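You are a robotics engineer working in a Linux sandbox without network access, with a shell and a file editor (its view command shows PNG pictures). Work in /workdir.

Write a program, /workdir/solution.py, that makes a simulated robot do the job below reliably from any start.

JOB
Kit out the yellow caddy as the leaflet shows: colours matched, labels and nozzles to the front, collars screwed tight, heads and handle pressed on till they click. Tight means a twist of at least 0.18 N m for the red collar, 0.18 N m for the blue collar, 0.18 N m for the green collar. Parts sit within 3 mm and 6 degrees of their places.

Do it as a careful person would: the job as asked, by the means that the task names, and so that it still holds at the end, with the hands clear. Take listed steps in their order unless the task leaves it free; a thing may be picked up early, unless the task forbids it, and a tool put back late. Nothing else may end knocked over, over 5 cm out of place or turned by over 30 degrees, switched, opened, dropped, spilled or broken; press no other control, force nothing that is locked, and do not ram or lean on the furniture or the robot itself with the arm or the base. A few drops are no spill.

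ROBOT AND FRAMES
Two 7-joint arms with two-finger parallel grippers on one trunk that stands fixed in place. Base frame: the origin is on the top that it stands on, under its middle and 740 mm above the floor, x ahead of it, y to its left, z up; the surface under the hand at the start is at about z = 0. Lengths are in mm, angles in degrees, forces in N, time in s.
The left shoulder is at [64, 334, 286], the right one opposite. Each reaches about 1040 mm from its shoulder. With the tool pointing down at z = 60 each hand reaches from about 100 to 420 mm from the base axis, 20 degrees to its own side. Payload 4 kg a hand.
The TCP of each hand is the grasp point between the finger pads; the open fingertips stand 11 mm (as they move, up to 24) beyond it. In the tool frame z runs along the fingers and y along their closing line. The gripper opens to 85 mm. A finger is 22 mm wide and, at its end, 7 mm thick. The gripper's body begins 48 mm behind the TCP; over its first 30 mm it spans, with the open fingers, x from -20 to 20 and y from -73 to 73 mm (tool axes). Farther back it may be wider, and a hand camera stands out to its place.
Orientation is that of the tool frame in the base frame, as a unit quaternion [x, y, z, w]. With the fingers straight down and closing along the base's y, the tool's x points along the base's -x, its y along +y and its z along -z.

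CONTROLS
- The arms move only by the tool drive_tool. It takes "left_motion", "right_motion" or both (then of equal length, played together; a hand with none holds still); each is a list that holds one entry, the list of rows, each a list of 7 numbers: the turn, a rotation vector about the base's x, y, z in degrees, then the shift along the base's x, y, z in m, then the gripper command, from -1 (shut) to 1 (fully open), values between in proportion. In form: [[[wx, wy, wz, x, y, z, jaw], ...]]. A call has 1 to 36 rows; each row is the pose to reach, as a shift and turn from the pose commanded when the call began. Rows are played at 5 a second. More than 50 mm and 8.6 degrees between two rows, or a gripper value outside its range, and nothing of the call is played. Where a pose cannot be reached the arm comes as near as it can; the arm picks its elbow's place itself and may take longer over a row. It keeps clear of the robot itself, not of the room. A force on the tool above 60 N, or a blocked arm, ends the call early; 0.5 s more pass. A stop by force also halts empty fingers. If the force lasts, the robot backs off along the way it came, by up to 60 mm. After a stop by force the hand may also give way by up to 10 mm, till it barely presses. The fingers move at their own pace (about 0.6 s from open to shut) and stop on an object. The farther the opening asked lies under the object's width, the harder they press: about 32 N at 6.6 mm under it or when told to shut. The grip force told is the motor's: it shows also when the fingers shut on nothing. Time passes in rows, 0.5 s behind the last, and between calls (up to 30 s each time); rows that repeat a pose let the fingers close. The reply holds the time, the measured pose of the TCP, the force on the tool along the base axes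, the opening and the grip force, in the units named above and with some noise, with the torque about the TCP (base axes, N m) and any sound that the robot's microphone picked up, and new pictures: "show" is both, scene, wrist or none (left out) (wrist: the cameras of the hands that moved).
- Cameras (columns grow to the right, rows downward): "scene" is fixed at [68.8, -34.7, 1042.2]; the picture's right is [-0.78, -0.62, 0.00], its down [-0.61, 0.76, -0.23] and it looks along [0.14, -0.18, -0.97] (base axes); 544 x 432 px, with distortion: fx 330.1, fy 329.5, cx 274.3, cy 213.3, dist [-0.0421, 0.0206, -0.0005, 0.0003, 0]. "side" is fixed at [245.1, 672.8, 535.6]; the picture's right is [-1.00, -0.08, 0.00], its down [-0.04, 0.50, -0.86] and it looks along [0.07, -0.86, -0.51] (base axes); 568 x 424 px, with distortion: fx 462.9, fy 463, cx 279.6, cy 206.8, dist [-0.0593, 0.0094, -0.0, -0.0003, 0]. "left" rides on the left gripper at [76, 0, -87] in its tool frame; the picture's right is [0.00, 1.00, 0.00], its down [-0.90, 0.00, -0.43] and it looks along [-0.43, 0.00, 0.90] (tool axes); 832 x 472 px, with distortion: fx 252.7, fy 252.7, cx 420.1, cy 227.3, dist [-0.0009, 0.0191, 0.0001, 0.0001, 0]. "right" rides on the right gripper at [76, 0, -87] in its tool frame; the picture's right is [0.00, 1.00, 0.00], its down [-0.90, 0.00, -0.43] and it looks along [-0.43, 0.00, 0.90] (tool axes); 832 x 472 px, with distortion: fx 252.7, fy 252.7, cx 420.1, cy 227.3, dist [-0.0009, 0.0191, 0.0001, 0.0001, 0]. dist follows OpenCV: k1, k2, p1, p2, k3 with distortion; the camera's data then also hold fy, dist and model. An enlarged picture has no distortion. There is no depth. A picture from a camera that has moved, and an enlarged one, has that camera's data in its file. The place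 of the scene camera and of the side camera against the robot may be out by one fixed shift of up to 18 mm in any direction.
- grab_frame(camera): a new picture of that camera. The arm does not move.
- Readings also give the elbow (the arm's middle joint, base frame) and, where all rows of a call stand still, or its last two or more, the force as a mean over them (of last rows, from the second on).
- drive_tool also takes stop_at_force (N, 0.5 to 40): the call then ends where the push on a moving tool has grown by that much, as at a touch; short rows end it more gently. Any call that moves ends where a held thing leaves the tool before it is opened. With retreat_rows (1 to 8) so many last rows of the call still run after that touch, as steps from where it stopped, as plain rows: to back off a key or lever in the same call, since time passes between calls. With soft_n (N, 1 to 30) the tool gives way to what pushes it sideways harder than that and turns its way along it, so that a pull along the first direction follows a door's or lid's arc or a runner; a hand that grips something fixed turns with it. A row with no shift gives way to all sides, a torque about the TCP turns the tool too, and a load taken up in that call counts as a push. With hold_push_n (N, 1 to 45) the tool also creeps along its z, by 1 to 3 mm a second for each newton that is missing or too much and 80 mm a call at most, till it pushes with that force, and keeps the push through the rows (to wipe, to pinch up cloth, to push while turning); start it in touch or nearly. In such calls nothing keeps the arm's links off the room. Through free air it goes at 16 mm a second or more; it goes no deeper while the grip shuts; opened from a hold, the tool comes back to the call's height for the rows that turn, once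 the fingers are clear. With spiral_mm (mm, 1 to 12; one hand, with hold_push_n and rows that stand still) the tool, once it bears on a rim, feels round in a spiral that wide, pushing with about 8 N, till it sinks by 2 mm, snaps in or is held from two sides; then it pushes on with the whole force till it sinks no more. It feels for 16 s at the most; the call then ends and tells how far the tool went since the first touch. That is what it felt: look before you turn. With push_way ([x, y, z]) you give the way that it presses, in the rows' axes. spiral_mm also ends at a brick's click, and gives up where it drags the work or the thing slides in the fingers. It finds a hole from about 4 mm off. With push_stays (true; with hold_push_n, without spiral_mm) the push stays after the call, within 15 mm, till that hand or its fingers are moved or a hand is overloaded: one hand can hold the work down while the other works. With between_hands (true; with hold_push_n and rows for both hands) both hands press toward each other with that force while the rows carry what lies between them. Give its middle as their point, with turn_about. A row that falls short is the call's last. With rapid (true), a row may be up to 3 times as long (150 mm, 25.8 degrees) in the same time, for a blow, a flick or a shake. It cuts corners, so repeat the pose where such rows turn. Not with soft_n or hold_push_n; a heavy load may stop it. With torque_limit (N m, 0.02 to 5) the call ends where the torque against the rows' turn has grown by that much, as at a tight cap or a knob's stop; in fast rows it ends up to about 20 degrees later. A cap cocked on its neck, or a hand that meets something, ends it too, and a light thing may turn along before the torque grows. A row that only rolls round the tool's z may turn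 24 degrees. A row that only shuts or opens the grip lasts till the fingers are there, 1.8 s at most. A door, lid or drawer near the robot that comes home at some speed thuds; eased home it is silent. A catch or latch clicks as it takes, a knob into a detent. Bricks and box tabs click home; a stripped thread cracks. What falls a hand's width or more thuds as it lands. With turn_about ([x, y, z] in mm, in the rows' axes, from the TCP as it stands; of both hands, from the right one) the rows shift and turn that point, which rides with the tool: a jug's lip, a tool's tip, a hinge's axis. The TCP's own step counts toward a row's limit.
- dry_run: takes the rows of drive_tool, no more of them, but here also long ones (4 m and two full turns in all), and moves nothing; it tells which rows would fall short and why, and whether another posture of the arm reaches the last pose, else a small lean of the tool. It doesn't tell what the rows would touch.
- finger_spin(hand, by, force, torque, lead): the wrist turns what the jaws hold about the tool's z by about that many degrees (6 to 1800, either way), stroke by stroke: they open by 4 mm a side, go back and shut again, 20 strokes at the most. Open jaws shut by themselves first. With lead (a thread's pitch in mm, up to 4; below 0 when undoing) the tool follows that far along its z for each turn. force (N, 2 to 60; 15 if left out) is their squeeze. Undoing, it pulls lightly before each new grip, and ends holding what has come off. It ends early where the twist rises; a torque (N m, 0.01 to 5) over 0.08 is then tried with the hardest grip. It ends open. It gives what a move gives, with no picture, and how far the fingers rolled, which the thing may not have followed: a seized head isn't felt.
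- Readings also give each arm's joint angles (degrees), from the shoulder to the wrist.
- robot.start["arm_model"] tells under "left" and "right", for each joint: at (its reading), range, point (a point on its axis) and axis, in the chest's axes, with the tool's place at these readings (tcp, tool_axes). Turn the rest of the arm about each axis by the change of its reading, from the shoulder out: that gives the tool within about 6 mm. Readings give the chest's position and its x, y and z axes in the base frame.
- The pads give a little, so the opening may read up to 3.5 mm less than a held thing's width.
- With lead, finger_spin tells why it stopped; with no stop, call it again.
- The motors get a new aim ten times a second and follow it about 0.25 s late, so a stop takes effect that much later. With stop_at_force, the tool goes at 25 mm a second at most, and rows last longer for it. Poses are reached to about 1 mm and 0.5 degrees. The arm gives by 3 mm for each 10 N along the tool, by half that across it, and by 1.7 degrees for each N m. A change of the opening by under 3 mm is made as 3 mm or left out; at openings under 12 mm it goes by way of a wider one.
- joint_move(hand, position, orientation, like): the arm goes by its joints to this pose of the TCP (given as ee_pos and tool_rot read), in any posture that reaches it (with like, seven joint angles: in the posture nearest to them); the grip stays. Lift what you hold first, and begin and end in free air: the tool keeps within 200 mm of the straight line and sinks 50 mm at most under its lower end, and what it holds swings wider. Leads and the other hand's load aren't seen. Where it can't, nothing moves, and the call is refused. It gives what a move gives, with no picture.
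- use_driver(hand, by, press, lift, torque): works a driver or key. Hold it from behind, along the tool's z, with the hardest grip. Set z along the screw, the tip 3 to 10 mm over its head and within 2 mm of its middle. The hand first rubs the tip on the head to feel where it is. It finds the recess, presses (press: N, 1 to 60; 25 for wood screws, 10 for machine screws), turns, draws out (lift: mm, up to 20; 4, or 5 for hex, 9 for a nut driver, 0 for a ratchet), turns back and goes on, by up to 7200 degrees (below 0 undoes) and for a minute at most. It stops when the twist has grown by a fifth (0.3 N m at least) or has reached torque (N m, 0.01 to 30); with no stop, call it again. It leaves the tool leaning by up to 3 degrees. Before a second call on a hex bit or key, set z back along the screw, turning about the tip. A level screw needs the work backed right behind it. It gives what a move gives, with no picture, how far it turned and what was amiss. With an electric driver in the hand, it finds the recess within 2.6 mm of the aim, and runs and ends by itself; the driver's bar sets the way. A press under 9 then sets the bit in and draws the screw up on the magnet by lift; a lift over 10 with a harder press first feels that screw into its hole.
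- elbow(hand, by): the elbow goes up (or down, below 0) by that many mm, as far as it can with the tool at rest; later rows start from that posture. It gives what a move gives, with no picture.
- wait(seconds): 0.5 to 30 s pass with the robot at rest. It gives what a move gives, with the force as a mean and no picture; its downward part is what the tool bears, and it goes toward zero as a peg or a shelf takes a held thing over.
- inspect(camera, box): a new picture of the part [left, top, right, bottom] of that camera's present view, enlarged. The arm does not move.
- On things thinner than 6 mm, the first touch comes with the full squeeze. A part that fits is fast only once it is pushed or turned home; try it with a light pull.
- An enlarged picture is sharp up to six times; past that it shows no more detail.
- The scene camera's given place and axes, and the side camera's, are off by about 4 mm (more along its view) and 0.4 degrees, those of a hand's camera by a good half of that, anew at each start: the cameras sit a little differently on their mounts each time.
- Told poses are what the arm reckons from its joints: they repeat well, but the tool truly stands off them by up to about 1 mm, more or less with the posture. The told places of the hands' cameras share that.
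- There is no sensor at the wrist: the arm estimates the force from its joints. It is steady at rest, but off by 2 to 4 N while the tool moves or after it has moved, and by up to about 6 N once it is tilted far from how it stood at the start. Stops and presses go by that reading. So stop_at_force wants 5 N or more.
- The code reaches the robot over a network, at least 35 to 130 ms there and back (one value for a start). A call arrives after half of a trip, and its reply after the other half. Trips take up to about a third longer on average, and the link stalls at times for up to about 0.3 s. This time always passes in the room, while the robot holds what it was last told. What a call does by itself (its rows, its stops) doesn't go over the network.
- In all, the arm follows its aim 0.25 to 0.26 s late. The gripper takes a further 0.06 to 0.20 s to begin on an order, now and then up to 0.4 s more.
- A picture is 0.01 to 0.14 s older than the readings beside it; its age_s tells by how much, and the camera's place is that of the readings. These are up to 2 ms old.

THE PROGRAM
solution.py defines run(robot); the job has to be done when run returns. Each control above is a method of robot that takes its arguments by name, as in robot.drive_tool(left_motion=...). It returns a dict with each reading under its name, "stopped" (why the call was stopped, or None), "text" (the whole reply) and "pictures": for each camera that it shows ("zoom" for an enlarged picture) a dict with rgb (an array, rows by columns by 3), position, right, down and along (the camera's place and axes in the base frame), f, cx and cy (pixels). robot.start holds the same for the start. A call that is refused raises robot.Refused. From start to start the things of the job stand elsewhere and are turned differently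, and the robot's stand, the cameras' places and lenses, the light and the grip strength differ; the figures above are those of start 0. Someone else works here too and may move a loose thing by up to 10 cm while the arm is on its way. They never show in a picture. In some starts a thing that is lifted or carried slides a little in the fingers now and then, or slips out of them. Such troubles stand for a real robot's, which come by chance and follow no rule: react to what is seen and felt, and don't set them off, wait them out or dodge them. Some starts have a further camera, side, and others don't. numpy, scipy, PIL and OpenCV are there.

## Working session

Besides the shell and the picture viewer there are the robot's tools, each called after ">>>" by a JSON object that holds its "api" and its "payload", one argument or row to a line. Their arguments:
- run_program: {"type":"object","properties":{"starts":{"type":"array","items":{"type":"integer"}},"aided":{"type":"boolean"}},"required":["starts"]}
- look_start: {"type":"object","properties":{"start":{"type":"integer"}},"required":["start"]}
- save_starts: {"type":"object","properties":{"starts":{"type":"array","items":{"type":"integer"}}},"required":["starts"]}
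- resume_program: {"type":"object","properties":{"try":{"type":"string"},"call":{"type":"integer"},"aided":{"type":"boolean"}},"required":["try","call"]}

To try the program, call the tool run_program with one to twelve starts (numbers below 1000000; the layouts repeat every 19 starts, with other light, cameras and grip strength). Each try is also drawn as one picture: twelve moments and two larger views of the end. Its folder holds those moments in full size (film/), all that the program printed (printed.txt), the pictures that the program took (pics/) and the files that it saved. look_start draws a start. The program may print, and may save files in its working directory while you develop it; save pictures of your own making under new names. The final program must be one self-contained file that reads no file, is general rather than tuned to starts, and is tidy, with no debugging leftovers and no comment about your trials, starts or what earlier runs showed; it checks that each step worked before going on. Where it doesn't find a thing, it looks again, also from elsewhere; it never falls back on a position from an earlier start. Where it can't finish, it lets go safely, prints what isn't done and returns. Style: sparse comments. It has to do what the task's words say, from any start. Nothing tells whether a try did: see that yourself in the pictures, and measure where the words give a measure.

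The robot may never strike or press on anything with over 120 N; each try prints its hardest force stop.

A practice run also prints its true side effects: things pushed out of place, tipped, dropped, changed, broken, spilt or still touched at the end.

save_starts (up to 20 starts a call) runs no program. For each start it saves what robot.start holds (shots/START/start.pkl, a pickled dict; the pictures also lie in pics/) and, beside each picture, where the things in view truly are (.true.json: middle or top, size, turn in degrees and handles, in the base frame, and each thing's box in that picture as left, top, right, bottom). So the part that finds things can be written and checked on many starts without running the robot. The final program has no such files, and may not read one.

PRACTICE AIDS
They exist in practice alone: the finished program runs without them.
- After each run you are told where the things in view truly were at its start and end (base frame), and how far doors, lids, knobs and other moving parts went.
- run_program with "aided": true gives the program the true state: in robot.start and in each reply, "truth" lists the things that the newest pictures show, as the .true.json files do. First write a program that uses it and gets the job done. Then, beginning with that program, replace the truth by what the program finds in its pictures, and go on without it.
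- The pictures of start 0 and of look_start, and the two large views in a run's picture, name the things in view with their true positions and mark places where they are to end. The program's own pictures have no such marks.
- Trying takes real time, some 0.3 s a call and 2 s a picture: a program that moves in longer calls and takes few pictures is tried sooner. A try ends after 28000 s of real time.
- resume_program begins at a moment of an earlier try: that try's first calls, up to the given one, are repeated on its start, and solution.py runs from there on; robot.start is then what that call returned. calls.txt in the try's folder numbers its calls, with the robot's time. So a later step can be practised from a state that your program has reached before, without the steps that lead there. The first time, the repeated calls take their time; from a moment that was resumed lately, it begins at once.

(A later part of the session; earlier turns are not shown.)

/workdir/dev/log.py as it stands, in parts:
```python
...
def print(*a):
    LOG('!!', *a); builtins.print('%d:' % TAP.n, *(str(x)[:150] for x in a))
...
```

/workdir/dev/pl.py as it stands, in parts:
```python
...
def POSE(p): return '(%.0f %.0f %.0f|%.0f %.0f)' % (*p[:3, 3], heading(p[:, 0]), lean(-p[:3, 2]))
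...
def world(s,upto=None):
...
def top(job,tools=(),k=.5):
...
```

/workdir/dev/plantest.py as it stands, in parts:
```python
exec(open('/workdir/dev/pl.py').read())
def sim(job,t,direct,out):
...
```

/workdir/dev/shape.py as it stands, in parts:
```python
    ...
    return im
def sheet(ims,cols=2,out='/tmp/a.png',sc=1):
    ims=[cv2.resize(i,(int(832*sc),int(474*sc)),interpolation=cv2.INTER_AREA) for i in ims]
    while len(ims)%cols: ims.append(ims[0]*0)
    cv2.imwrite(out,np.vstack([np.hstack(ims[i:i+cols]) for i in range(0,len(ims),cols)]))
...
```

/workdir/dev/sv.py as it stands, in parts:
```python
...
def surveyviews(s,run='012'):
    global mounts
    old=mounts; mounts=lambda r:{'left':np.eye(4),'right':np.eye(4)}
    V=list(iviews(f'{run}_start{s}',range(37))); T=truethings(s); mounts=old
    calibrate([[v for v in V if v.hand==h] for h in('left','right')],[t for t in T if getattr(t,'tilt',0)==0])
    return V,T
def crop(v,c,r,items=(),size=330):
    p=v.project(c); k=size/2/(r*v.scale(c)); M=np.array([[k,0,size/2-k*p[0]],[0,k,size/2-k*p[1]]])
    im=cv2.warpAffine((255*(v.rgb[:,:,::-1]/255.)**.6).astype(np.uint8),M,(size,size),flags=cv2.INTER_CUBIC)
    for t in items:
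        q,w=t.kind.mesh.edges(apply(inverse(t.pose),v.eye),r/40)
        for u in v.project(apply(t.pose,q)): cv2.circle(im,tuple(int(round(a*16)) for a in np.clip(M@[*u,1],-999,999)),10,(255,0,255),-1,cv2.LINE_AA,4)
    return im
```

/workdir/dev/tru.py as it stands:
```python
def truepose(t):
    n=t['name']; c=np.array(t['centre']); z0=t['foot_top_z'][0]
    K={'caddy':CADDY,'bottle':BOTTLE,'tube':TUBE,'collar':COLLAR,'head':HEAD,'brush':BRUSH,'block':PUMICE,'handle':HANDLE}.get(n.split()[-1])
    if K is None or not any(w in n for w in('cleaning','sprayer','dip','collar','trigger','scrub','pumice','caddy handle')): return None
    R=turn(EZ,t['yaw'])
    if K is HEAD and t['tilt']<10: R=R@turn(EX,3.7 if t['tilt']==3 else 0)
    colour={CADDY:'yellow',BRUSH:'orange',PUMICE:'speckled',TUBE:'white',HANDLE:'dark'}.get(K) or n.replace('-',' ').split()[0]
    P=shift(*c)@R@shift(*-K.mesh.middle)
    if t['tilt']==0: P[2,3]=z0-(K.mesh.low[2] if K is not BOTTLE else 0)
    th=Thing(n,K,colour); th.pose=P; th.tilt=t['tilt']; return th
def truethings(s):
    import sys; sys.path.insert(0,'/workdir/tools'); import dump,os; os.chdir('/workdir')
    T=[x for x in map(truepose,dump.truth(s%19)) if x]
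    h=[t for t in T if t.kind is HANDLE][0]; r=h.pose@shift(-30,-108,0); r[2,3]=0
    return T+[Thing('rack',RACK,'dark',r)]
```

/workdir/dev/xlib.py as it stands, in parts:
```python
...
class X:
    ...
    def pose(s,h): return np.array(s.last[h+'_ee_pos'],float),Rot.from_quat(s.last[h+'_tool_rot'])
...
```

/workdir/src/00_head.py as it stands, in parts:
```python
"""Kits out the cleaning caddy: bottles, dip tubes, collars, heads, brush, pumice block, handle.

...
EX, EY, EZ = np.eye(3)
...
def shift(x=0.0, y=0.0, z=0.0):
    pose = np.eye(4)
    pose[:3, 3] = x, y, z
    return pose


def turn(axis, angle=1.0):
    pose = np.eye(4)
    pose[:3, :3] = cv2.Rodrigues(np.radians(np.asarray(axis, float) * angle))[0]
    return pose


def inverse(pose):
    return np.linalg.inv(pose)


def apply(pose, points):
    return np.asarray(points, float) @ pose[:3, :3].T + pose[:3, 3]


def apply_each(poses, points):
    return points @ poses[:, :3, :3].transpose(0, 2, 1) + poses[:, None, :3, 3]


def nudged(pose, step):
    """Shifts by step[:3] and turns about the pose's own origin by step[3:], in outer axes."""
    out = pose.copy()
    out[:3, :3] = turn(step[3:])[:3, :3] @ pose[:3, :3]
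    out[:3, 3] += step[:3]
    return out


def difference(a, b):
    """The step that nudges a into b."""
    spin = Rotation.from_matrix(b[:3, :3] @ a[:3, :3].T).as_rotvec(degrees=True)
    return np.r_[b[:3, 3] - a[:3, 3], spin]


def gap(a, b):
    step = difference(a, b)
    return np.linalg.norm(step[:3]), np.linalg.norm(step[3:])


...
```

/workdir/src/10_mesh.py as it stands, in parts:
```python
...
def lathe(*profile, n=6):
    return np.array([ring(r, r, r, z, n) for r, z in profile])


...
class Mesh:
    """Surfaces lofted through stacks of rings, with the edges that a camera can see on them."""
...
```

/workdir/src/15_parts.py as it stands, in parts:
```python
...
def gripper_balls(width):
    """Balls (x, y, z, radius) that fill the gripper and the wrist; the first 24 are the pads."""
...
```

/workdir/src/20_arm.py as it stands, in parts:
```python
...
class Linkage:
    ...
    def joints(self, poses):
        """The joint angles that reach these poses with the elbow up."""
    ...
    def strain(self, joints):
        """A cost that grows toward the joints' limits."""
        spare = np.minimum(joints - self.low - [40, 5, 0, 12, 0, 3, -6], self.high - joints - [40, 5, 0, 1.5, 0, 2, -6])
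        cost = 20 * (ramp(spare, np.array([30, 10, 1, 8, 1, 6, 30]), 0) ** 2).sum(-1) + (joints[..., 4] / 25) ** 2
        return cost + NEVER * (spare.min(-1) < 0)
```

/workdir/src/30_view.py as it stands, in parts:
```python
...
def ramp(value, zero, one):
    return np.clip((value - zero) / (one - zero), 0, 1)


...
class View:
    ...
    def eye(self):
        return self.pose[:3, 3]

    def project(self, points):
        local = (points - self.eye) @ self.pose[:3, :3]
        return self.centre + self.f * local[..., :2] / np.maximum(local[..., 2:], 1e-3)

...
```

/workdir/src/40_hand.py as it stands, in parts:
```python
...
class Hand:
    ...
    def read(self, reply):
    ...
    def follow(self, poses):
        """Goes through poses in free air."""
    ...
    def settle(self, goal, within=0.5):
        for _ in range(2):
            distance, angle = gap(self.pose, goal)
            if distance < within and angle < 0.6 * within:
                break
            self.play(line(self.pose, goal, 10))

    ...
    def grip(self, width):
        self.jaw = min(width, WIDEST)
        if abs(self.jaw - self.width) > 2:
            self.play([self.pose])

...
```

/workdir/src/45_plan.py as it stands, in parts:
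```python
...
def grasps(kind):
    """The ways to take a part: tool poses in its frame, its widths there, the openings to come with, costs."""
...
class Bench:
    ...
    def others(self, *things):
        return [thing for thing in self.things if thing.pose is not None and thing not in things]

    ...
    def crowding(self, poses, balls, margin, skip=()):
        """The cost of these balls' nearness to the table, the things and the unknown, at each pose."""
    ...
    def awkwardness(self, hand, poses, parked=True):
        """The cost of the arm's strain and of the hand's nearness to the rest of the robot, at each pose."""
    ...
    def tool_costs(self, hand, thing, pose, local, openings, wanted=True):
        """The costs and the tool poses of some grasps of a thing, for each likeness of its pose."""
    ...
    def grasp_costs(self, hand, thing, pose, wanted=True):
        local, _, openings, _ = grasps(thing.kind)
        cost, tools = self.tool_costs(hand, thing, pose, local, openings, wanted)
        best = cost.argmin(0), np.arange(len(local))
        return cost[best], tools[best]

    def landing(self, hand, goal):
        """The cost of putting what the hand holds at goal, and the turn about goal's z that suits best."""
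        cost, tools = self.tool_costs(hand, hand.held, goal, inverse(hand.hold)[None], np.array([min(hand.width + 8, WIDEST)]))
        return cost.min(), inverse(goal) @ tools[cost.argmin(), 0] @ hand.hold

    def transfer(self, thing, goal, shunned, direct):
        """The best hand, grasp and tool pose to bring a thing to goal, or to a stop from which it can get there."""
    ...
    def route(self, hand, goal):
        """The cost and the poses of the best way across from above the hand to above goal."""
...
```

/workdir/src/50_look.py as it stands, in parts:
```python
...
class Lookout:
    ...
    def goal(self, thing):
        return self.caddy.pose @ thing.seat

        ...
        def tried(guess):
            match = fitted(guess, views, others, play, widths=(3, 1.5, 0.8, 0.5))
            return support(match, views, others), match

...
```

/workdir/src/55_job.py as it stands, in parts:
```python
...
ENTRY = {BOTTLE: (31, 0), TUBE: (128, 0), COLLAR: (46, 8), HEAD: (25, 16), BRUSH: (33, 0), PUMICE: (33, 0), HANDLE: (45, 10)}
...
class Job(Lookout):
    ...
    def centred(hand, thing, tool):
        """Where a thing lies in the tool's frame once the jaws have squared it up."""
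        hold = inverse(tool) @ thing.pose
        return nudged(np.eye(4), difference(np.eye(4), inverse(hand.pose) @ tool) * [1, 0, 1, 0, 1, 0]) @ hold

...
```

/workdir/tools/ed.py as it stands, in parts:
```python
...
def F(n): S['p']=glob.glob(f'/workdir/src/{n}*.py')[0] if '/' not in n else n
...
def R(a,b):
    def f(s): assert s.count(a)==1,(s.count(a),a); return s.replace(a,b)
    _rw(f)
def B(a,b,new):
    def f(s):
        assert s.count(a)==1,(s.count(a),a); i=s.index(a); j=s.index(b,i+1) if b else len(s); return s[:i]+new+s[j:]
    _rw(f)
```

```bash
cd /workdir && cat src/15_parts.py
```

```text
# ---------------------------------------------------------------- the parts

PITCH, FRONT_ROW, BACK_ROW, FLOOR = 92.0, -38.0, 42.0, 12.0
RACK_PITCH, RACK_TOP = 64.0, 8.0


def pocket(x, y, hx, hy, r, top, n=3):
    rings = [ring(hx - inset, hy - inset, max(r - inset, 0.5), z, n)
             for inset, z in ((0, 8), (0, top), (3.5, top - 1.3), (3.5, FLOOR))]
    return capped(rings)[1:] + [x, y, 0]


class Kind:
    """What is known of a sort of part.

    solids: rounded boxes (x, y, z0, z1, half x, half y, corner radius) that stand for it in clearance checks.
    tinted, plain: tell the points of its surface that bear its colour, and those that don't.
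    grips: (point, closing axis, width, depths of the fingertips past the point, cost).
    rests: the ways in which it can stand or lie, as turns of its frame.
    turns: the number of turns about its z that leave it looking the same.
    stands: whether it stays upright without a holder.
    contrast, purity: how well its edges and its colour show, as shares of the usual.
    """

    def __init__(self, mesh, solids, tinted=None, plain=None, grips=(), rests=(), turns=1, stands=True,
                 contrast=1.0, purity=1.0):
        self.mesh, self.solids, self.grips, self.turns = mesh, np.array(solids, float), grips, turns
        self.contrast, self.purity = contrast, purity
        self.round, self.steady = turns > 4, slice(0, 1) if stands else slice(1, 3)
        self.rests = [shift(z=-apply(r, mesh.corners)[:, 2].min()) @ r for r in (np.eye(4), *rests)]
        count = 4000
        face = np.searchsorted(np.cumsum(mesh.areas), (np.arange(count) + 0.5) / count * mesh.areas.sum())
        u, v = (np.arange(count)[:, None] * [0.7548777, 0.5698403] % 1).T[:, :, None]
        a, b, c, d = mesh.quads[face].transpose(1, 0, 2)
        points, normals = (1 - v) * (a + u * (b - a)) + v * (d + u * (c - d)), mesh.normals[face]

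        def patch(chosen):
            spots = np.c_[points, normals][chosen]
            return spots[np.linspace(0, len(spots) - 1, 200).astype(int)]

        self.tinted = patch(tinted(points, normals) if tinted else slice(None))
        self.plain = patch(plain(points, normals)) if plain else np.empty((0, 6))
        pool, hull = np.vstack([mesh.corners, points]), [mesh.middle]
        far = np.full(len(pool), np.inf)
        for _ in range(50):
            far = np.minimum(far, np.linalg.norm(pool - hull[-1], axis=1))
            hull.append(pool[far.argmax()])
        self.hull = np.array(hull)


CADDY = Kind(
    Mesh(block(135, 75, 0, 8, 2, 2),
         *[pocket(k * PITCH, FRONT_ROW, 31.4, 31.4, 5.5, 41.1) for k in (-1, 0, 1)],
         pocket(-PITCH, BACK_ROW, 24.6, 24.6, 24.6, 44, 6),
         pocket(0, BACK_ROW, 14.8, 10.8, 3, 55),
         pocket(PITCH, BACK_ROW, 32.3, 17.8, 3, 44)),
    [(0, 0, 0, 8, 135, 75, 0), (0, FRONT_ROW, 0, 44, 124, 32, 7), (-PITCH, BACK_ROW, 0, 46, 25, 25, 25),
     (0, BACK_ROW, 0, 57, 15, 11, 4), (PITCH, BACK_ROW, 0, 46, 33, 18, 5)],
    lambda p, n: n[:, 2] > -0.5)

RACK = Kind(
    Mesh(block(94.8, 129.8, 0, RACK_TOP, 1.5, 2),
         *[lathe((13.3, RACK_TOP), (13.3, 137.5), (10.5, 137.5)) + [k * RACK_PITCH, 45, 0] for k in (-1, 0, 1)]),
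    [(0, 0, -8, RACK_TOP, 95, 130, 0), (30, 108, 0, 45, 15, 11, 2),
     *[(k * RACK_PITCH, 45, 0, 137.5, 13.4, 13.4, 13.4) for k in (-1, 0, 1)],
     *[(k * RACK_PITCH, -20, 0, top, r, r, r) for k in (-1, 0, 1) for top, r in ((35, 10), (55, 6))]],
    lambda p, n: p[:, 2] > RACK_TOP - 1, purity=0.7)
RACK.plain = np.array([(*point, 0, *EZ) for t in np.linspace(-1, 1, 32)
                       for point in ((-103, 130 * t), (103, 130 * t), (95 * t, -138), (95 * t, 138))])

BOTTLE = Kind(
    Mesh(capped([*[ring(27.1, 27.1, 9.1, z) for z in (2.3, 89, 97, 99.5)],
                 *lathe((14, 124), (13, 140), (11.3, 140), (11.3, 90))]), lines=(89, 97)),
    [(0, 0, 0, 103, 27, 27, 8), (0, 0, 0, 113, 20, 20, 12), (0, 0, 0, 140, 14, 14, 14)],
    lambda p, n: (np.abs(p[:, 2] - 93) < 4) & (np.abs(p[:, :2]).max(1) > 20),
    lambda p, n: (np.abs(p[:, 2] - 67) > 37) & (np.hypot(p[:, 0], p[:, 1]) > 12),
    [((0, 0, 100), EX, 54, (24, 17), 0), ((0, 0, 100), EY, 54, (24, 17), 0),
     *[((0, 0, 133), turn(EZ, a)[:3, 0], 27.5, (10, 6), 60) for a in range(0, 180, 30)]],
    [turn(EX, 90)], 4, purity=0.55)
BOTTLE.rests[0] = np.eye(4)
LABEL = np.array([(x, -27, z, *-EY) for x in range(-14, 15, 2) for z in range(73, 85, 2)], float)

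TUBE = Kind(
    Mesh(capped(lathe((3, -127.5), (3, -32), (9.4, -22), (9.4, 0), (13, 0), (13, 2.3), (6, 2.3), (6, 28), (4.5, 30), n=4)),
         lines=(30,)),
    [(0, 0, -128, 0, 3, 3, 3), (0, 0, -26, 0, 10, 10, 10), (0, 0, 0, 3, 13, 13, 13), (0, 0, 0, 30, 6, 6, 6)],
    None, None, [((0, 0, 18), EX, 12, (13, 9, 5), 0)], [turn(EX, 85.5)], 24, False, 0.9, 0.8)
TUBE.rests[0] = shift(z=137.5 - RACK_TOP)

COLLAR = Kind(
    Mesh(lathe((7.2, 21.1), (14.5, 19), (14.5, 0), (17.6, 0), (17.6, 21.2), (7.2, 21.2))),
    [(0, 0, 0, 21, 18, 18, 18)],
    lambda p, n: (np.hypot(p[:, 0], p[:, 1]) > 15) | (np.abs(n[:, 2]) > 0.5), None,
    [((0, 0, 11), EX, 36, (9, 6.5, 4), 0)], [turn(EX, 180), turn(EX, 90)], 24)

HEAD = Kind(
    Mesh(slab([(19, 15), (26, 21), (17, 36.6), (0, 41.4), (-35.5, 37.8), (-35.5, 23), (-11, 15)], 11.9),
         lathe((7, 8), (7, 0), (10.5, 0), (10.5, 15), n=4),
         slab([(-46.1, 23.7), (-46.1, 37.4), (-35.6, 37.4), (-35.6, 23.7)], 7.6),
         slab([(-23.3, 18), (-26.2, -0.4), (-33, 1.8), (-33.3, 21.7)], 5.5),
         slab([(-26.2, -0.4), (-41.7, -18.6), (-44.1, -15.9), (-33, 1.8)], 5.5)),
    [(0, -4, 14, 42, 12, 31, 1), (0, 0, 0, 14, 10.4, 10.4, 10.4), (0, -40, 23, 38, 8, 6.5, 1),
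     (0, -29, 0, 20, 5.5, 5, 1), (0, -37, -19, 0, 5.5, 7, 1)],
    lambda p, n: (p[:, 1] > -35.55) & ((p[:, 1] > -20) | (p[:, 2] > 22)),
    lambda p, n: (p[:, 1] < -38) | ((p[:, 1] < -20) & (p[:, 2] < 8)),
    [((0, -1, 28), EX, 24, (15, 10), 0), ((0, -10, 26), EY, 73, (9, 5, 1), 0), ((0, 0, 21), EZ, 42.5, (9, 5), 40)],
    [turn(EY, 90), turn(EY, -90), turn(EX, 174.3)], 1, False)
HEAD.rests[0] = shift(z=35.3 - RACK_TOP) @ turn(EX, 3.7)

BRUSH = Kind(
    Mesh(capped(lathe((18, 0), (18, 23.4), (18.9, 23.5), (18.9, 31), (7.2, 40), (9.7, 110), (6, 118), n=5))),
    [(0, 0, 0, 34, 19, 19, 19), (0, 0, 0, 118, 9.3, 9.3, 9.3)],
    lambda p, n: p[:, 2] > 23, None, [((0, 0, 100), EX, 18.3, (18, 7), 0)], [turn(EX, 90), turn(EX, 96.4)], 24)

PUMICE = Kind(
    Mesh(capped([ring(27.5 - e, 12.8 - e, 4.3 - e, z, 2) for e, z in ((1.6, 0), (0, 2.5), (0, 72.4), (1.6, 75))])),
    [(0, 0, 0, 75, 27.5, 13, 3)],
    None, None, [((0, 0, 60), EX, 55, (18, 8, 4), 0), ((0, 0, 60), EY, 26, (18,), 0)],
    [turn(EX, 90), turn(EY, 90)], 2)

HANDLE = Kind(
    Mesh(block(10, 6.5, 0, 212.8, 1, 1),
         capped([ring(9.7 - e, 11 - e, 7 - e, x, 3) for x, e in ((-49.2, 3), (-45.6, 0), (45.6, 0), (49.2, 3))]
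                )[..., [2, 0, 1]] + [0, 0, 223.4]),
    [(0, 0, 0, 215, 11, 7, 1), (0, 0, 212, 234, 50, 10, 3)],
    None, None, [((0, 0, 223), EY, 20, (17,), 0), ((0, 0, 160), EX, 22, (5, 2), 40)], [turn(EX, 89)], 2, False)

HOLDERS = {kind: [(k * RACK_PITCH, y) for k in (-1, 0, 1)] for kind, y in ((TUBE, 45), (HEAD, -20), (COLLAR, -102))}
HOLDERS[HANDLE] = [(30, 108)]


class Thing:
    """One part. seat is its place in the caddy's frame, base the part that takes it, pose None where unknown."""

    def __init__(self, name, kind, colour, pose=None, seat=None, base=None):
        self.name, self.kind, self.colour, self.pose = name, kind, colour, pose
        self.seat, self.base = seat, base
        self.aboard = self.done = False
        self.fast = kind not in (COLLAR, HEAD, HANDLE)
        self.last_seen = None

    def lose(self, near=None):
        self.last_seen = self.middle if near is None else near
        self.pose, self.aboard, self.done = None, False, False

    def moved(self, pose):
        return Thing(self.name, self.kind, self.colour, pose)

    @property
    def middle(self):
        return apply(self.pose, self.kind.mesh.middle)

    def hides(self, eye, points):
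        rays, middle = points - eye, self.middle - eye
        part = np.clip(rays @ middle / np.einsum("ij,ij->i", rays, rays), 0, 1)
        hidden = np.linalg.norm(part[:, None] * rays - middle, axis=1) < self.kind.mesh.radius
        if hidden.any():
            back = inverse(self.pose)
            hidden[hidden] = self.kind.mesh.hides(apply(back, eye), apply(back, points[hidden]))
        return hidden


# ---------------------------------------------------------------- the gripper

LENS = shift(76, 0, -87) @ turn(EY, -25.5) @ turn(EZ, 90)
WIDEST = 85.0


def fingertip(width):
    """How far the fingertips stand beyond the TCP."""
    return np.sqrt(57.15 ** 2 - (width / 2 - 5) ** 2) - 32.2


def knuckles(width):
    """The (y, z) ends of a finger's inner and outer link."""
    half, tip = width / 2, fingertip(width)
    return np.array([[(12.7, -76), (half + 7.8, tip - 44)], [(55 + width / 11, -63 - width / 3.5), (half + 25, tip - 50)]])


def finger_pads(width):
    tip = fingertip(width)
    outline = [(-11, tip - 37.5), (11, tip - 37.5), (11, tip - 3), (8, tip), (-8, tip), (-11, tip - 3)]
    return [apply(turn(EZ, 90), slab(outline, 3.3)) + [0, side * (width / 2 + 3.3), 0] for side in (-1, 1)]


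def gripper_outline(width):
    """Corner points of convex pieces that cover the gripper as its own camera sees it."""
    half, tip = width / 2, fingertip(width)
    square = np.array([(-1, -1), (-1, 1), (1, 1), (1, -1)])
    sections = [(9, [(half + 7, tip - 5), (half + 14.5, tip - 5), (half + 14.5, tip - 44), (half + 7, tip - 44)]),
                (14, [(half + 5, tip - 36), (half + 16, tip - 36), (half + 30, tip - 46), (half + 5, tip - 60)]),
                (15, [(0, -47), (24, -47), (44, -80), (0, -110)])]
    sections += [(x, (link[:, None] + 6 * square).reshape(-1, 2)) for x, link in zip((20, 16), knuckles(width))]
    return [np.array([(x, side * y, z) for y, z in outline for x in (-hx, hx)])
            for hx, outline in sections for side in (-1, 1)] + [p.reshape(-1, 3) for p in finger_pads(width)]


def gripper_balls(width):
    """Balls (x, y, z, radius) that fill the gripper and the wrist; the first 24 are the pads."""
    half, tip = width / 2, fingertip(width)
    finger = [(x, half + 3.8, tip - z, 3.8) for x in (-7.2, 0, 7.2) for z in (3.8, 13, 23, 33)]
    finger += [(x, half + 9, tip - z, 5) for x in (-3.5, 3.5) for z in (11, 22, 33)]
    inner, outer = knuckles(width)
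    finger += [(x, *(inner[0] + t * (inner[1] - inner[0])), 7) for x in (-12, 0, 12) for t in (0.5, 0.75, 1)]
    finger += [(x, *(outer[0] + t * (outer[1] - outer[0])), 8) for x in (-7, 7) for t in (0, 0.33, 0.67, 1)]
    finger += [(0, 9, -61, 14), (0, 24, -80, 20), (56, 30, -153, 22), (-45, 7, -93, 16), (-45, 7, -109, 16)]
    balls = [(x, side * y, z, r) for x, y, z, r in finger for side in (-1, 1)]
    balls += [(82, 0, -99, 22), (54, 0, -114, 10), (56, 0, -153, 22)]
    return np.array(balls + [(0, 0, -z, 41) for z in (128, 165, 200, 235, 270)] + [(0, 0, -310, 55)])
```

```bash
cd /workdir && export OMP_NUM_THREADS=1 OPENBLAS_NUM_THREADS=1 && cat > /tmp/t1.py <<'E'
exec(open('/workdir/dev/pl.py').read())
ims=[]
for s,n in ((0,'green head'),(3,'blue collar'),(4,'red dip tube'),(5,'pumice block'),(7,'pumice block'),(10,'red head')):
    job,t=world(s,n); im=top(job); cv2.putText(im,str(s),(10,20),0,.7,(0,0,0)); ims.append(im)
cv2.imwrite('/tmp/a.png',np.vstack([np.hstack(ims[i:i+2]) for i in (0,2,4)]))
E
python3 /tmp/t1.py; head -20 dev/shape.py
```

```text
import pickle,glob
for f in sorted(glob.glob('/workdir/src/*.py'))+['/workdir/dev/tru.py']: exec(compile(open(f).read(),f,'exec'))
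np.set_printoptions(precision=2,suppress=True,linewidth=150)
def load(path,mount=np.zeros(6)):
    import re
    p=pickle.load(open(path+'.pkl','rb')); s=int(re.search(r'start(\d+)',path).group(1))
    if len(p)>2:
        r=p[2]; h=min(('left','right'),key=lambda h:np.linalg.norm(p[0]['position']-r[h+'_ee_pos'])); w=r[h+'_width']; tool=toolpose(r,h)
    else:
        h='left'; w=85; tool=shift(*p[0]['position']); tool[:3,:3]=np.transpose([p[0][k] for k in('right','down','along')]); tool=tool@inverse(LENS)
    cast=colour_cast(pickle.load(open(f'/workdir/shots/{s}/start.pkl','rb'))['pictures'][h]['rgb'])
    v=View(p[0],tool,w,nudged(np.eye(4),mount),cast); v.hand=h; v.truth=p[1]; v.name=path.split('/')[-1]; return v
def draw(v,items,g=0.6):
    im=(255*(v.rgb[:,:,::-1]/255.)**g).astype(np.uint8).copy()
    for mesh,pose in items:
        p,w=mesh.edges(apply(inverse(pose),v.eye),max(0.5,4*np.linalg.norm(apply(pose,mesh.middle)-v.eye)/v.f))
        for u in v.project(apply(pose,p)):
            if abs(u).max()<3000: cv2.circle(im,tuple(int(round(a*16)) for a in u),12,(255,0,255),-1,cv2.LINE_AA,4)
    return im
def sheet(ims,cols=2,out='/tmp/a.png',sc=1):
```

View /tmp/a.png

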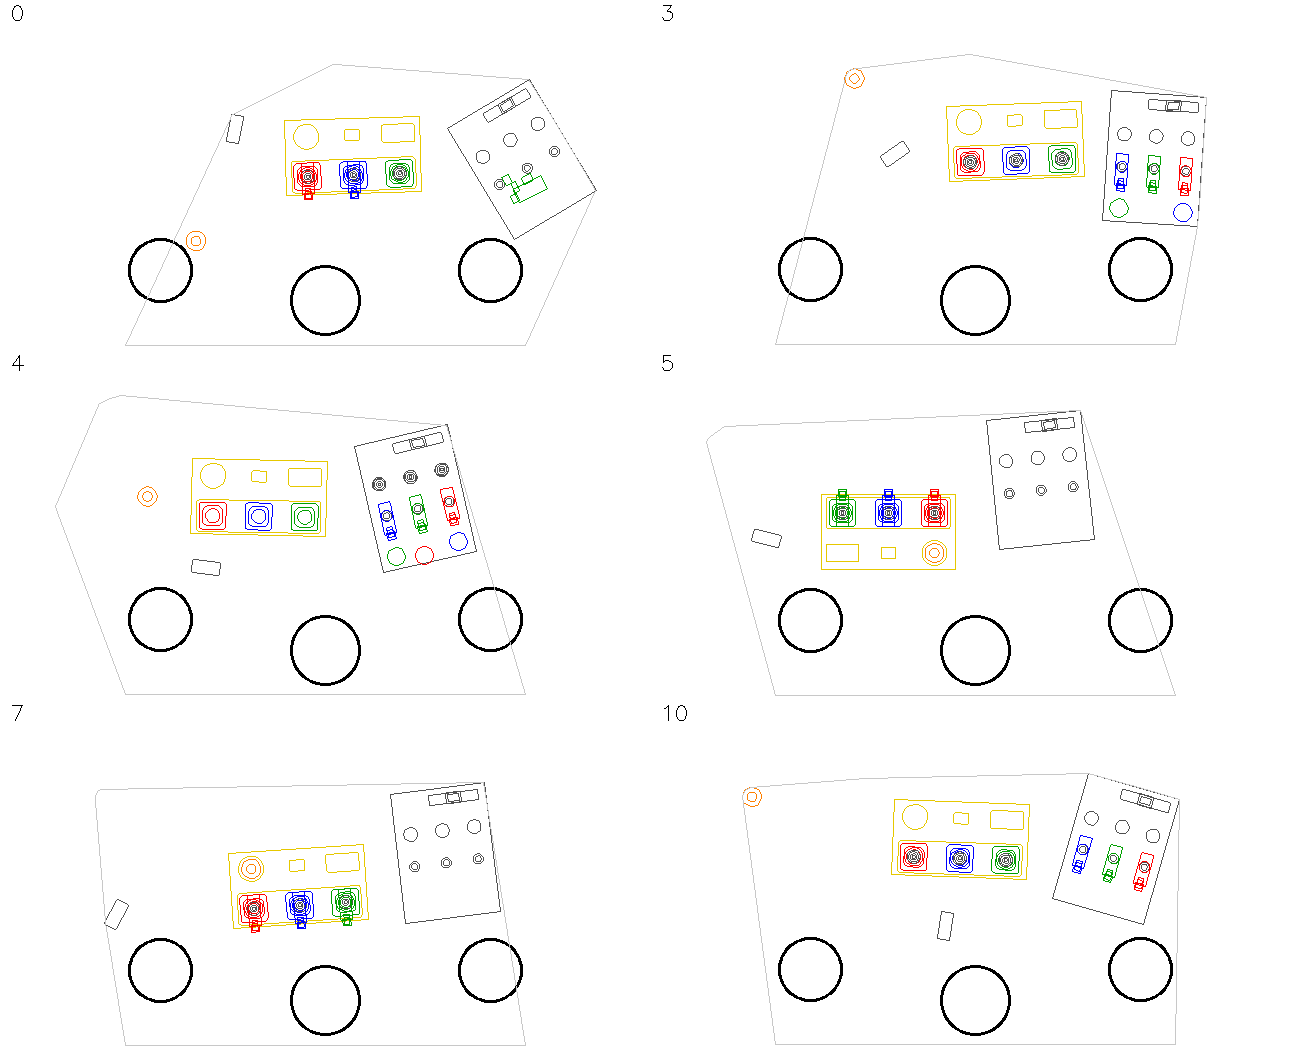

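```bash
cd /workdir && export OMP_NUM_THREADS=1 OPENBLAS_NUM_THREADS=1 && cat > /tmp/t2.py <<'E'
exec(open('/workdir/dev/pl.py').read())
def case(s,n,pre=None):
    job,t=world(s,n)
    h,k,tool,stop=job.bench.transfer(t,job.goal(t),[],True)
    h.held,h.hold,h.width=t,inverse(tool)@t.pose,grasps(t.kind)[1][k]; h.pose=shift(z=ENTRY[t.kind][0]+20)@tool; h.joints=h.linkage.joints(h.pose[None])[0]
    g=job.goal(t) if stop is None else stop
    c,spin=job.bench.landing(h,g); G=shift(z=ENTRY[t.kind][0]+28)@g@spin@inverse(h.hold); rc,P=job.bench.route(h,G)
    print(s,n,h.side,POSE(h.pose),POSE(G),rc,h.joints,h.linkage.joints(G[None])[0])
    if P is not None:
        J=h.linkage.joints(P); st=h.linkage.strain(J); a=job.bench.awkwardness(h,P,False)-st
        cr=job.bench.crowding(P,gripper_balls(h.width),40,[t])
        for i in range(0,25,3): print('  ',POSE(P[i]),J[i].round(),'%.0f %.0f %.0f'%(st[i],a[i],cr[i]))
case(10,'red head'); case(3,'green head'); case(5,'handle')
print(job.left.linkage.low if 0 else '')
job,_=world(0); print(job.left.linkage.low,job.left.linkage.high,job.left.linkage.lengths)
E
python3 /tmp/t2.py
```

```text
10 red head left (262 -338 117|-16 11) (284 122 248|-2 7) 48.71003832636793 [ 77.54  59.46   0.    45.02  10.45  70.42 -64.6 ] [ 48.35   0.1    0.   118.79   6.54  56.08 -49.76]
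   (262 -338 229|-16 11) [ 78.  57.   0.  30.  10.  88. -61.] 0 11 0
   (265 -280 231|-14 11) [ 76.  46.   0.  52.  10.  77. -63.] 0 14 0
   (267 -223 234|-12 10) [ 74.  38.   0.  67.  10.  71. -64.] 0 4 0
   (270 -165 236|-11 10) [ 72.  31.   0.  79.   9.  66. -65.] 0 0 0
   (273 -108 238|-9 9) [ 69.  24.   0.  90.   9.  62. -64.] 0 0 0
   (276 -50 241|-7 9) [ 66.  18.   0.  99.   9.  59. -63.] 0 0 1
   (278 7 243|-5 8) [ 61.  12.   0. 107.   8.  57. -60.] 0 0 0
   (281 65 246|-4 8) [ 56.   6.   0. 113.   8.  56. -56.] 0 0 0
   (284 122 248|-2 8) [ 48.   0.   0. 119.   7.  56. -50.] 0 0 0
3 green head right (263 -358 122|176 11) (285 -174 253|-178 15) inf [  -6.93   13.94   -0.    134.69    0.85   42.66 -177.75] [ 27.49   9.2   -0.   109.26  -6.62  75.24 156.96]
5 handle right (450 -149 304|96 0) (194 173 316|90 0) 10036.939422014595 [24.9  17.24 -0.   86.48 -0.01 76.28 71.11] [75.07 29.54 -0.   65.34  0.   85.11 14.93]
   (450 -149 484|96 0) [ 25.  19.  -0.  51.  -0. 110.  71.] 1 0 0
   (418 -109 484|95 0) [ 32.  17.  -0.  53.  -0. 110.  64.] 0 0 0
   (386 -68 484|94 0) [ 39.  17.  -0.  54.  -0. 109.  56.] 0 0 0
   (354 -28 484|94 0) [ 46.  17.  -0.  53.  -0. 110.  48.] 0 0 0
   (322 12 484|93 0) [ 53.  19.  -0.  51.  -0. 110.  40.] 1 0 0
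   (290 52 484|92 0) [ 59.  21.  -0.  47.  -0. 112.  33.] 4 0 0
   (258 92 484|92 0) [ 65.  25.  -0.  41.  -0. 114.  27.] 12 0 0
   (226 133 484|91 0) [ 70.  30.  -0.  32.   0. 117.  21.] 10020 0 0
   (194 173 484|90 0) [ 75.  38.  -0.  17.   0. 124.  15.] 10027 0 0

[-175. -126. -175.    2. -175. -117. -175.] [175. 126. 175. 145. 175. 117. 175.] [420.77 314.34 309.5 ]
```

```bash
cd /workdir && export OMP_NUM_THREADS=1 OPENBLAS_NUM_THREADS=1 && cat dev/sv.py dev/rv.py; ls runs | tail -40 | tr '\n' ' '
```

```text
exec(open('/workdir/dev/rv.py').read())
import sys,time
def surveyviews(s,run='012'):
    global mounts
    old=mounts; mounts=lambda r:{'left':np.eye(4),'right':np.eye(4)}
    V=list(iviews(f'{run}_start{s}',range(37))); T=truethings(s); mounts=old
    calibrate([[v for v in V if v.hand==h] for h in('left','right')],[t for t in T if getattr(t,'tilt',0)==0])
    return V,T
def crop(v,c,r,items=(),size=330):
    p=v.project(c); k=size/2/(r*v.scale(c)); M=np.array([[k,0,size/2-k*p[0]],[0,k,size/2-k*p[1]]])
    im=cv2.warpAffine((255*(v.rgb[:,:,::-1]/255.)**.6).astype(np.uint8),M,(size,size),flags=cv2.INTER_CUBIC)
    for t in items:
        q,w=t.kind.mesh.edges(apply(inverse(t.pose),v.eye),r/40)
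        for u in v.project(apply(t.pose,q)): cv2.circle(im,tuple(int(round(a*16)) for a in np.clip(M@[*u,1],-999,999)),10,(255,0,255),-1,cv2.LINE_AA,4)
    return im
# views(run, calls) -> {call: View with .truth,.hand}; mounts taken from the run's log
exec(open('/workdir/dev/shape.py').read())
import re,ast
def mounts(run):
    l=[l for l in open(f'/workdir/runs/{run}/log.txt') if ' survey ' in l][0]
    m=re.findall(r'\[[-\d., ]+\]',l); return dict(zip(('left','right'),[nudged(np.eye(4),np.array(ast.literal_eval(x))) for x in m[:2]]))
def iviews(run,calls=None):
    f=open(f'/workdir/runs/{run}/replies.pkl','rb'); M=mounts(run); i=-1; cast={}; lens={}; w={}
    while calls is None or i<max(calls):
        i+=1
        try: n,kw,r=pickle.load(f)
        except EOFError: return
        if not isinstance(r,dict): continue
        for h in M:
            if h+'_width' in r: w[h]=r[h+'_width']
            if i==0:
                p=r['pictures'][h]; cast[h]=colour_cast(cv2.imdecode(p['rgb'],1)); lens[h]=inverse(toolpose(r,h))@camera_pose(p)
        if n=='inspect' and (calls is None or i in calls):
            h=kw['camera']; p=r['pictures']['zoom']; p['rgb']=cv2.imdecode(p['rgb'],1)
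            v=View(p,camera_pose(p)@inverse(lens[h]),w[h],M[h],cast[h]); v.truth=r.get('truth'); v.hand=h; v.n=i
            yield v
def views(run,calls): return {v.n:v for v in iviews(run,calls)}
def true(v): return [x for x in map(truepose,v.truth or []) if x]
002_start0 003_start0 004_start15 005_start0 006_start10 007_start10 008_start10 009_start12 009_start15 009_start16 009_start2 009_start5 009_start8 010_start0 011_start10 011_start17 011_start6 011_start9 012_start19 012_start20 012_start21 012_start22 012_start23 012_start24 012_start26 012_start27 012_start30 012_start31 012_start34 012_start35 013_start3 
```

```bash
cd /workdir && export OMP_NUM_THREADS=1 OPENBLAS_NUM_THREADS=1 && cat > /tmp/t3.py <<'E'
exec(open('/workdir/dev/sv.py').read())
V,T=surveyviews(24)
class K: pass
k=K(); k.mesh=Mesh(lathe((46,0),(46,156),(46,285)),lines=(0,156,285)); t=K(); t.kind=k; t.pose=shift(64,334,0)
c=np.array([64,334,110.]); ims=[]
for v in V:
    p=v.project(c); z=apply(inverse(v.pose),c)[2] if hasattr(v,'pose') else 1
    if 60<p[0]<770 and 40<p[1]<430 and z>0: ims.append(crop(v,c,190,[t],420)); print(v.n,v.hand,v.eye)
sheet(ims[:3],3)
E
python3 /tmp/t3.py
```

```text
25 left [152.53  47.64 467.78]
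31 left [487.07  -3.59 484.61]
36 left [455.41 326.97 488.19]
```

View /tmp/a.png

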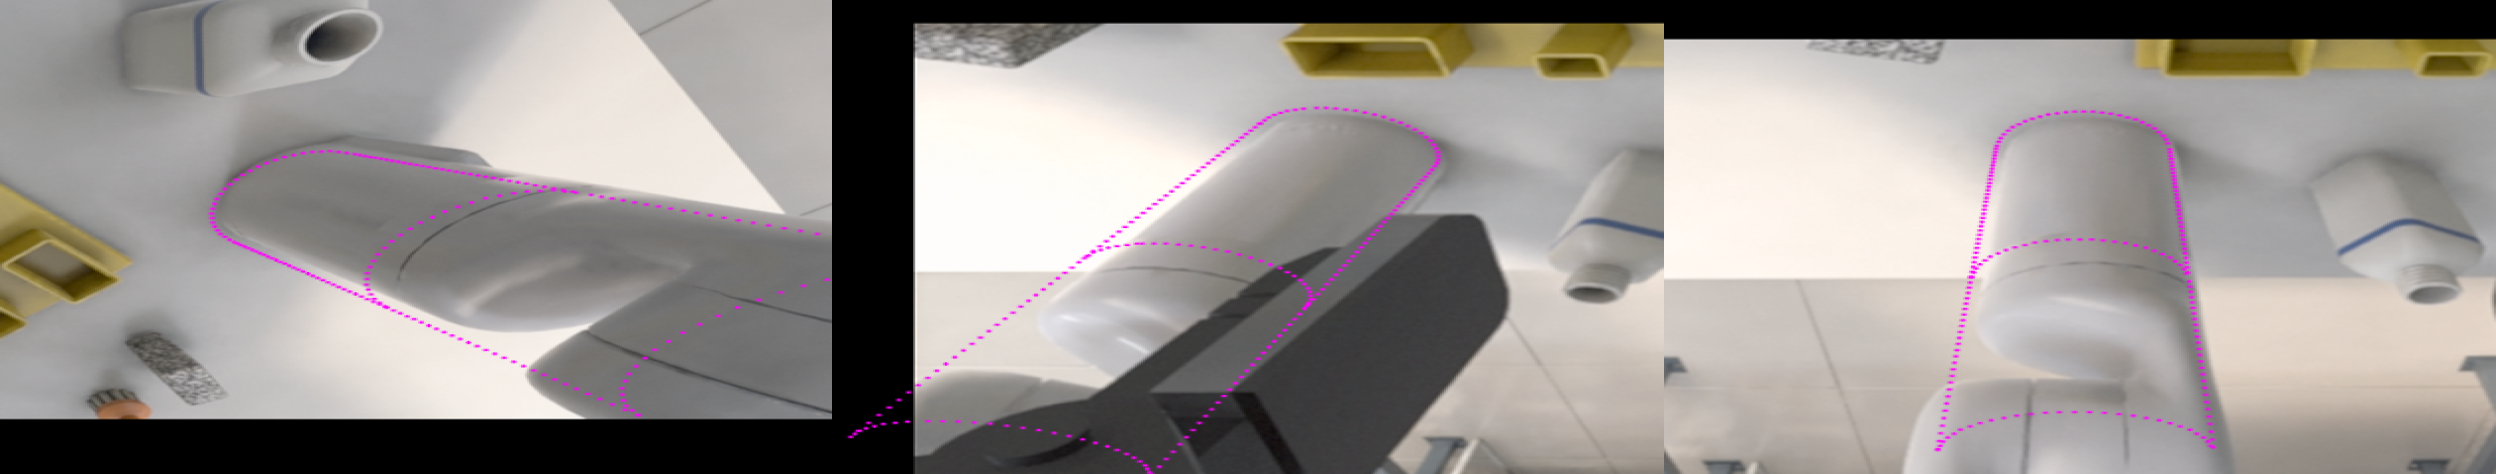

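```bash
cd /workdir && export OMP_NUM_THREADS=1 OPENBLAS_NUM_THREADS=1 && cat tools/ed.py && PYTHONPATH=tools python3 - <<'E'
from ed import *
F('45')
R("""                              *((*each.linkage.shoulder[:2], 0, 350, 62, 62, 62) for each in self.hands)]),""",
"""                              *((*each.linkage.shoulder[:2], z, 345, r, r, r) for each in self.hands
                                for z, r in ((0, 48), (235, 66)))]),""")
R('''    def grasp_costs(self, hand, thing, pose, wanted=True):
        local, _, openings, _ = grasps(thing.kind)
        cost, tools = self.tool_costs(hand, thing, pose, local, openings, wanted)
        best = cost.argmin(0), np.arange(len(local))
        return cost[best], tools[best]
''','''    def grasp_costs(self, hand, thing, pose, wanted=True, skew=0):
        local, _, openings, _ = grasps(thing.kind)
        cost, tools = self.tool_costs(hand, thing, pose, local @ shift(z=10) @ turn(EX, skew) @ shift(z=-10), openings, wanted)
        best = cost.argmin(0), np.arange(len(local))
        return cost[best], tools[best]

    def picks(self, hand, thing):
        """The cost and the tool pose of each grasp of a thing where it lies; a little askew if it is cramped."""
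        cost, tools = self.grasp_costs(hand, thing, thing.pose)
        for skew in (-6, 6, -11, 11) if cost.min() > 200 else ():
            other, skewed = self.grasp_costs(hand, thing, thing.pose, skew=skew)
            other += 150 + 10 * abs(skew)
            cost, tools = np.minimum(cost, other), np.where((other < cost)[:, None, None], skewed, tools)
        return cost, tools
''')
R("picks = {hand: self.grasp_costs(hand, thing, thing.pose) for hand in self.hands}","picks = {hand: self.picks(hand, thing) for hand in self.hands}")
B("        tracks = a + part","        return min(routes",'''        straight = a + part * (b - a)
        tracks = straight, straight + 0.3 * abs(b - a) * np.sin(np.pi * part), a * (b / a) ** part

        def costs(poses):
            lowest = (apply_each(poses, balls[:, :3])[..., 2] - balls[:, 3]).min(1)
            return (self.awkwardness(hand, poses, False) + 3 * self.crowding(poses, balls, 40, [hand.held])
                    + poses[:, 2, 3] / 50 + min(abs(b - a) / 20, 8) * ramp(lowest, 180, 0))

        routes = []
        for yaw, track in itertools.product(twist + np.array([0, -360, 360]), tracks):
            poses = np.array([turn(EZ, yaw * t) for t in part])
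            poses[:, :3, :3] = poses[:, :3, :3] @ tipping.as_matrix() @ start[:3, :3]
            poses[:, :3, 3] = np.c_[(track + centre).real, (track + centre).imag, np.linspace(start[2, 3], goal[2, 3], len(part))]
            rolls = np.unwrap(np.r_[hand.joints[6], hand.linkage.joints(poses)[:, 6]], period=360)
            if np.abs(rolls).max() <= max(186, abs(rolls[1]) + 2):
                rises = np.array([shift(z=z) for z in range(0, 300, 25)])
                levels = costs((rises[:, None] @ poses).reshape(-1, 4, 4)).reshape(len(rises), -1)
                heights = ndimage.maximum_filter1d(poses[:, 2, 3] + rises[levels.argmin(0), 2, 3], 3)
                poses[:, 2, 3] = np.minimum(np.maximum.accumulate(heights), np.maximum.accumulate(heights[::-1])[::-1])
                routes.append((costs(poses[1:]).max() + abs(yaw) / 20 + np.abs(np.diff(track)).sum() / 100, poses))
''')
E
sed -n '/def route/,/def viewpoint/p' src/45_plan.py | tail -8; grep -n "def ramp" -A3 src/*.py
```

```text
# from ed import *: F('35_find'); R(old,new); B(start,end,new); writes at once
import glob
S={}
def F(n): S['p']=glob.glob(f'/workdir/src/{n}*.py')[0] if '/' not in n else n
def _rw(f): s=open(S['p']).read(); s=f(s); open(S['p'],'w').write(s)
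def R(a,b):
    def f(s): assert s.count(a)==1,(s.count(a),a); return s.replace(a,b)
    _rw(f)
def B(a,b,new):
    def f(s):
        assert s.count(a)==1,(s.count(a),a); i=s.index(a); j=s.index(b,i+1) if b else len(s); return s[:i]+new+s[j:]
    _rw(f)
                rises = np.array([shift(z=z) for z in range(0, 300, 25)])
                levels = costs((rises[:, None] @ poses).reshape(-1, 4, 4)).reshape(len(rises), -1)
                heights = ndimage.maximum_filter1d(poses[:, 2, 3] + rises[levels.argmin(0), 2, 3], 3)
                poses[:, 2, 3] = np.minimum(np.maximum.accumulate(heights), np.maximum.accumulate(heights[::-1])[::-1])
                routes.append((costs(poses[1:]).max() + abs(yaw) / 20 + np.abs(np.diff(track)).sum() / 100, poses))
        return min(routes, key=lambda route: route[0], default=(np.inf, None))

    def viewpoint(self, point, bearing):
src/30_view.py:9:def ramp(value, zero, one):
src/30_view.py-10-    return np.clip((value - zero) / (one - zero), 0, 1)
src/30_view.py-11-
src/30_view.py-12-
```

```bash
cd /workdir && export OMP_NUM_THREADS=1 OPENBLAS_NUM_THREADS=1 && PYTHONPATH=tools python3 - <<'E'
from ed import *
F('00')
B("def line(start",None,'''def along(poses, pace):
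    """Even steps of pace at most from the first pose through the others."""
    marks = np.cumsum([0, *(max(np.divide(gap(a, b), (pace, 7.5))) for a, b in zip(poses, poses[1:]))])
    places = np.interp(np.linspace(0, marks[-1], int(marks[-1]) + 2)[1:-1], marks, range(len(poses)))
    return [*(nudged(poses[int(p)], p % 1 * difference(poses[int(p)], poses[int(p) + 1])) for p in places), poses[-1]]


def line(start, goal, pace):
    return along([start, goal], pace)
''')
F('50')
B("            length, angle = np.sum","\n    def travel",'''            hand.follow([*line(hand.pose, poses[0], 25), *along(poses, 35), *line(poses[-1], goal, 20)])
''')
F('45')
R("def transfer(self, thing, goal, shunned, direct)","def transfer(self, thing, goal, direct)")
R("""        for hand, tool in shunned:
            picks[hand][0][np.abs(picks[hand][1] - tool)[:, :3, :3].max((1, 2)) < 0.15] += 60
""","""        for hand, tool in thing.tried:
            costs, tools = picks[hand]
            unlike = np.abs(tools - tool)[:, :3].max(1)
            costs += (unlike[:, 3] < 40) * (30 + 60 * (unlike[:, :3].max(1) < 0.15))
""")
F('15')
R("        self.last_seen = None\n","        self.last_seen, self.tried = None, []\n")
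F('55')
R("        shunned = []\n","")
R("self.goal(thing), shunned, ready)","self.goal(thing), ready)")
R("            _, width, opening, _ =","            local, width, opening, _ =")
R("            hand.grip(opening)\n            hand.settle(tool @","            thing.tried.append((hand, tool))\n            hand.grip(opening)\n            hand.settle(tool @")
R("            shunned.append((hand, tool))\n","")
R("""                    hand.held, hand.hold, self.origin = thing, self.centred(hand, thing, tool), thing.pose
""","""                    # The jaws square the part up, so only errors along their faces remain.
                    error = difference(np.eye(4), inverse(hand.pose) @ tool) * [1, 0, 1, 0, 1, 0]
                    hand.held, hand.hold, self.origin = thing, nudged(np.eye(4), error) @ inverse(local), thing.pose
""")
B("    @staticmethod\n    def centred","    @staticmethod\n    def back_off","")
F('/workdir/dev/plantest.py')
R("job.goal(t),[],direct","job.goal(t),direct")
E
grep -n "shunned\|transfer" dev/log.py; seq 0 18 | xargs -P2 -n1 python3 dev/plantest.py
```

```text
68:trace(Bench, 'transfer', lambda s, r, t, *a: f'{t.name} {r[0].side} {POSE(r[2])} w {grasps(t.kind)[1][r[1]]}/{grasps(t.kind)[2][r[1]]} c {grasps(t.kind)[3][r[1]]:.0f}' + (' stop ' + POSE(r[3]) if r[3] is not None else ''))
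1 35s pumice block:l t30 w55 76/23/27
0 36s green collar:l t10 w36 10024/19987/26; red collar:r t23 w36 55/13/24; blue head:r t30 w73 53/12/38; green head:r t13 w73 10042/20/38 STOP(125 123 12|30 90); green head:r t45 w73 64/15/53
2 33s green collar:l t0 w36 10/10079/10
3 33s blue collar:r t38 w36 207/69/46; green head:r t11 w24 62/32/23
4 36s pumice block:l t45 w26 49/11/52 STOP(420 400 0|120 180)
5 37s !!there is no room to take the pumice block; handle:r t0 w20 2/10034/2
6 40s 
7 40s pumice block:l t22 w55 257/269/19
8 37s 
9 35s 
11 37s 
10 38s 
12 36s red bottle:l t30 w54 93/82/25
13 36s 
14 36s blue collar:l t16 w36 10035/31/32
15 39s blue head:r t19 w73 40/20/17 STOP(346 245 12|120 90); blue head:l t60 w73 113/20/31; pumice block:l t0 w26 4/12/1 STOP(360 240 0|90 180)
16 40s red collar:l t23 w36 97/33/29; red head:r t7 w73 36/23/7 STOP(129 170 12|0 90); red head:r t52 w73 85/12/45
17 37s 
18 38s 
```

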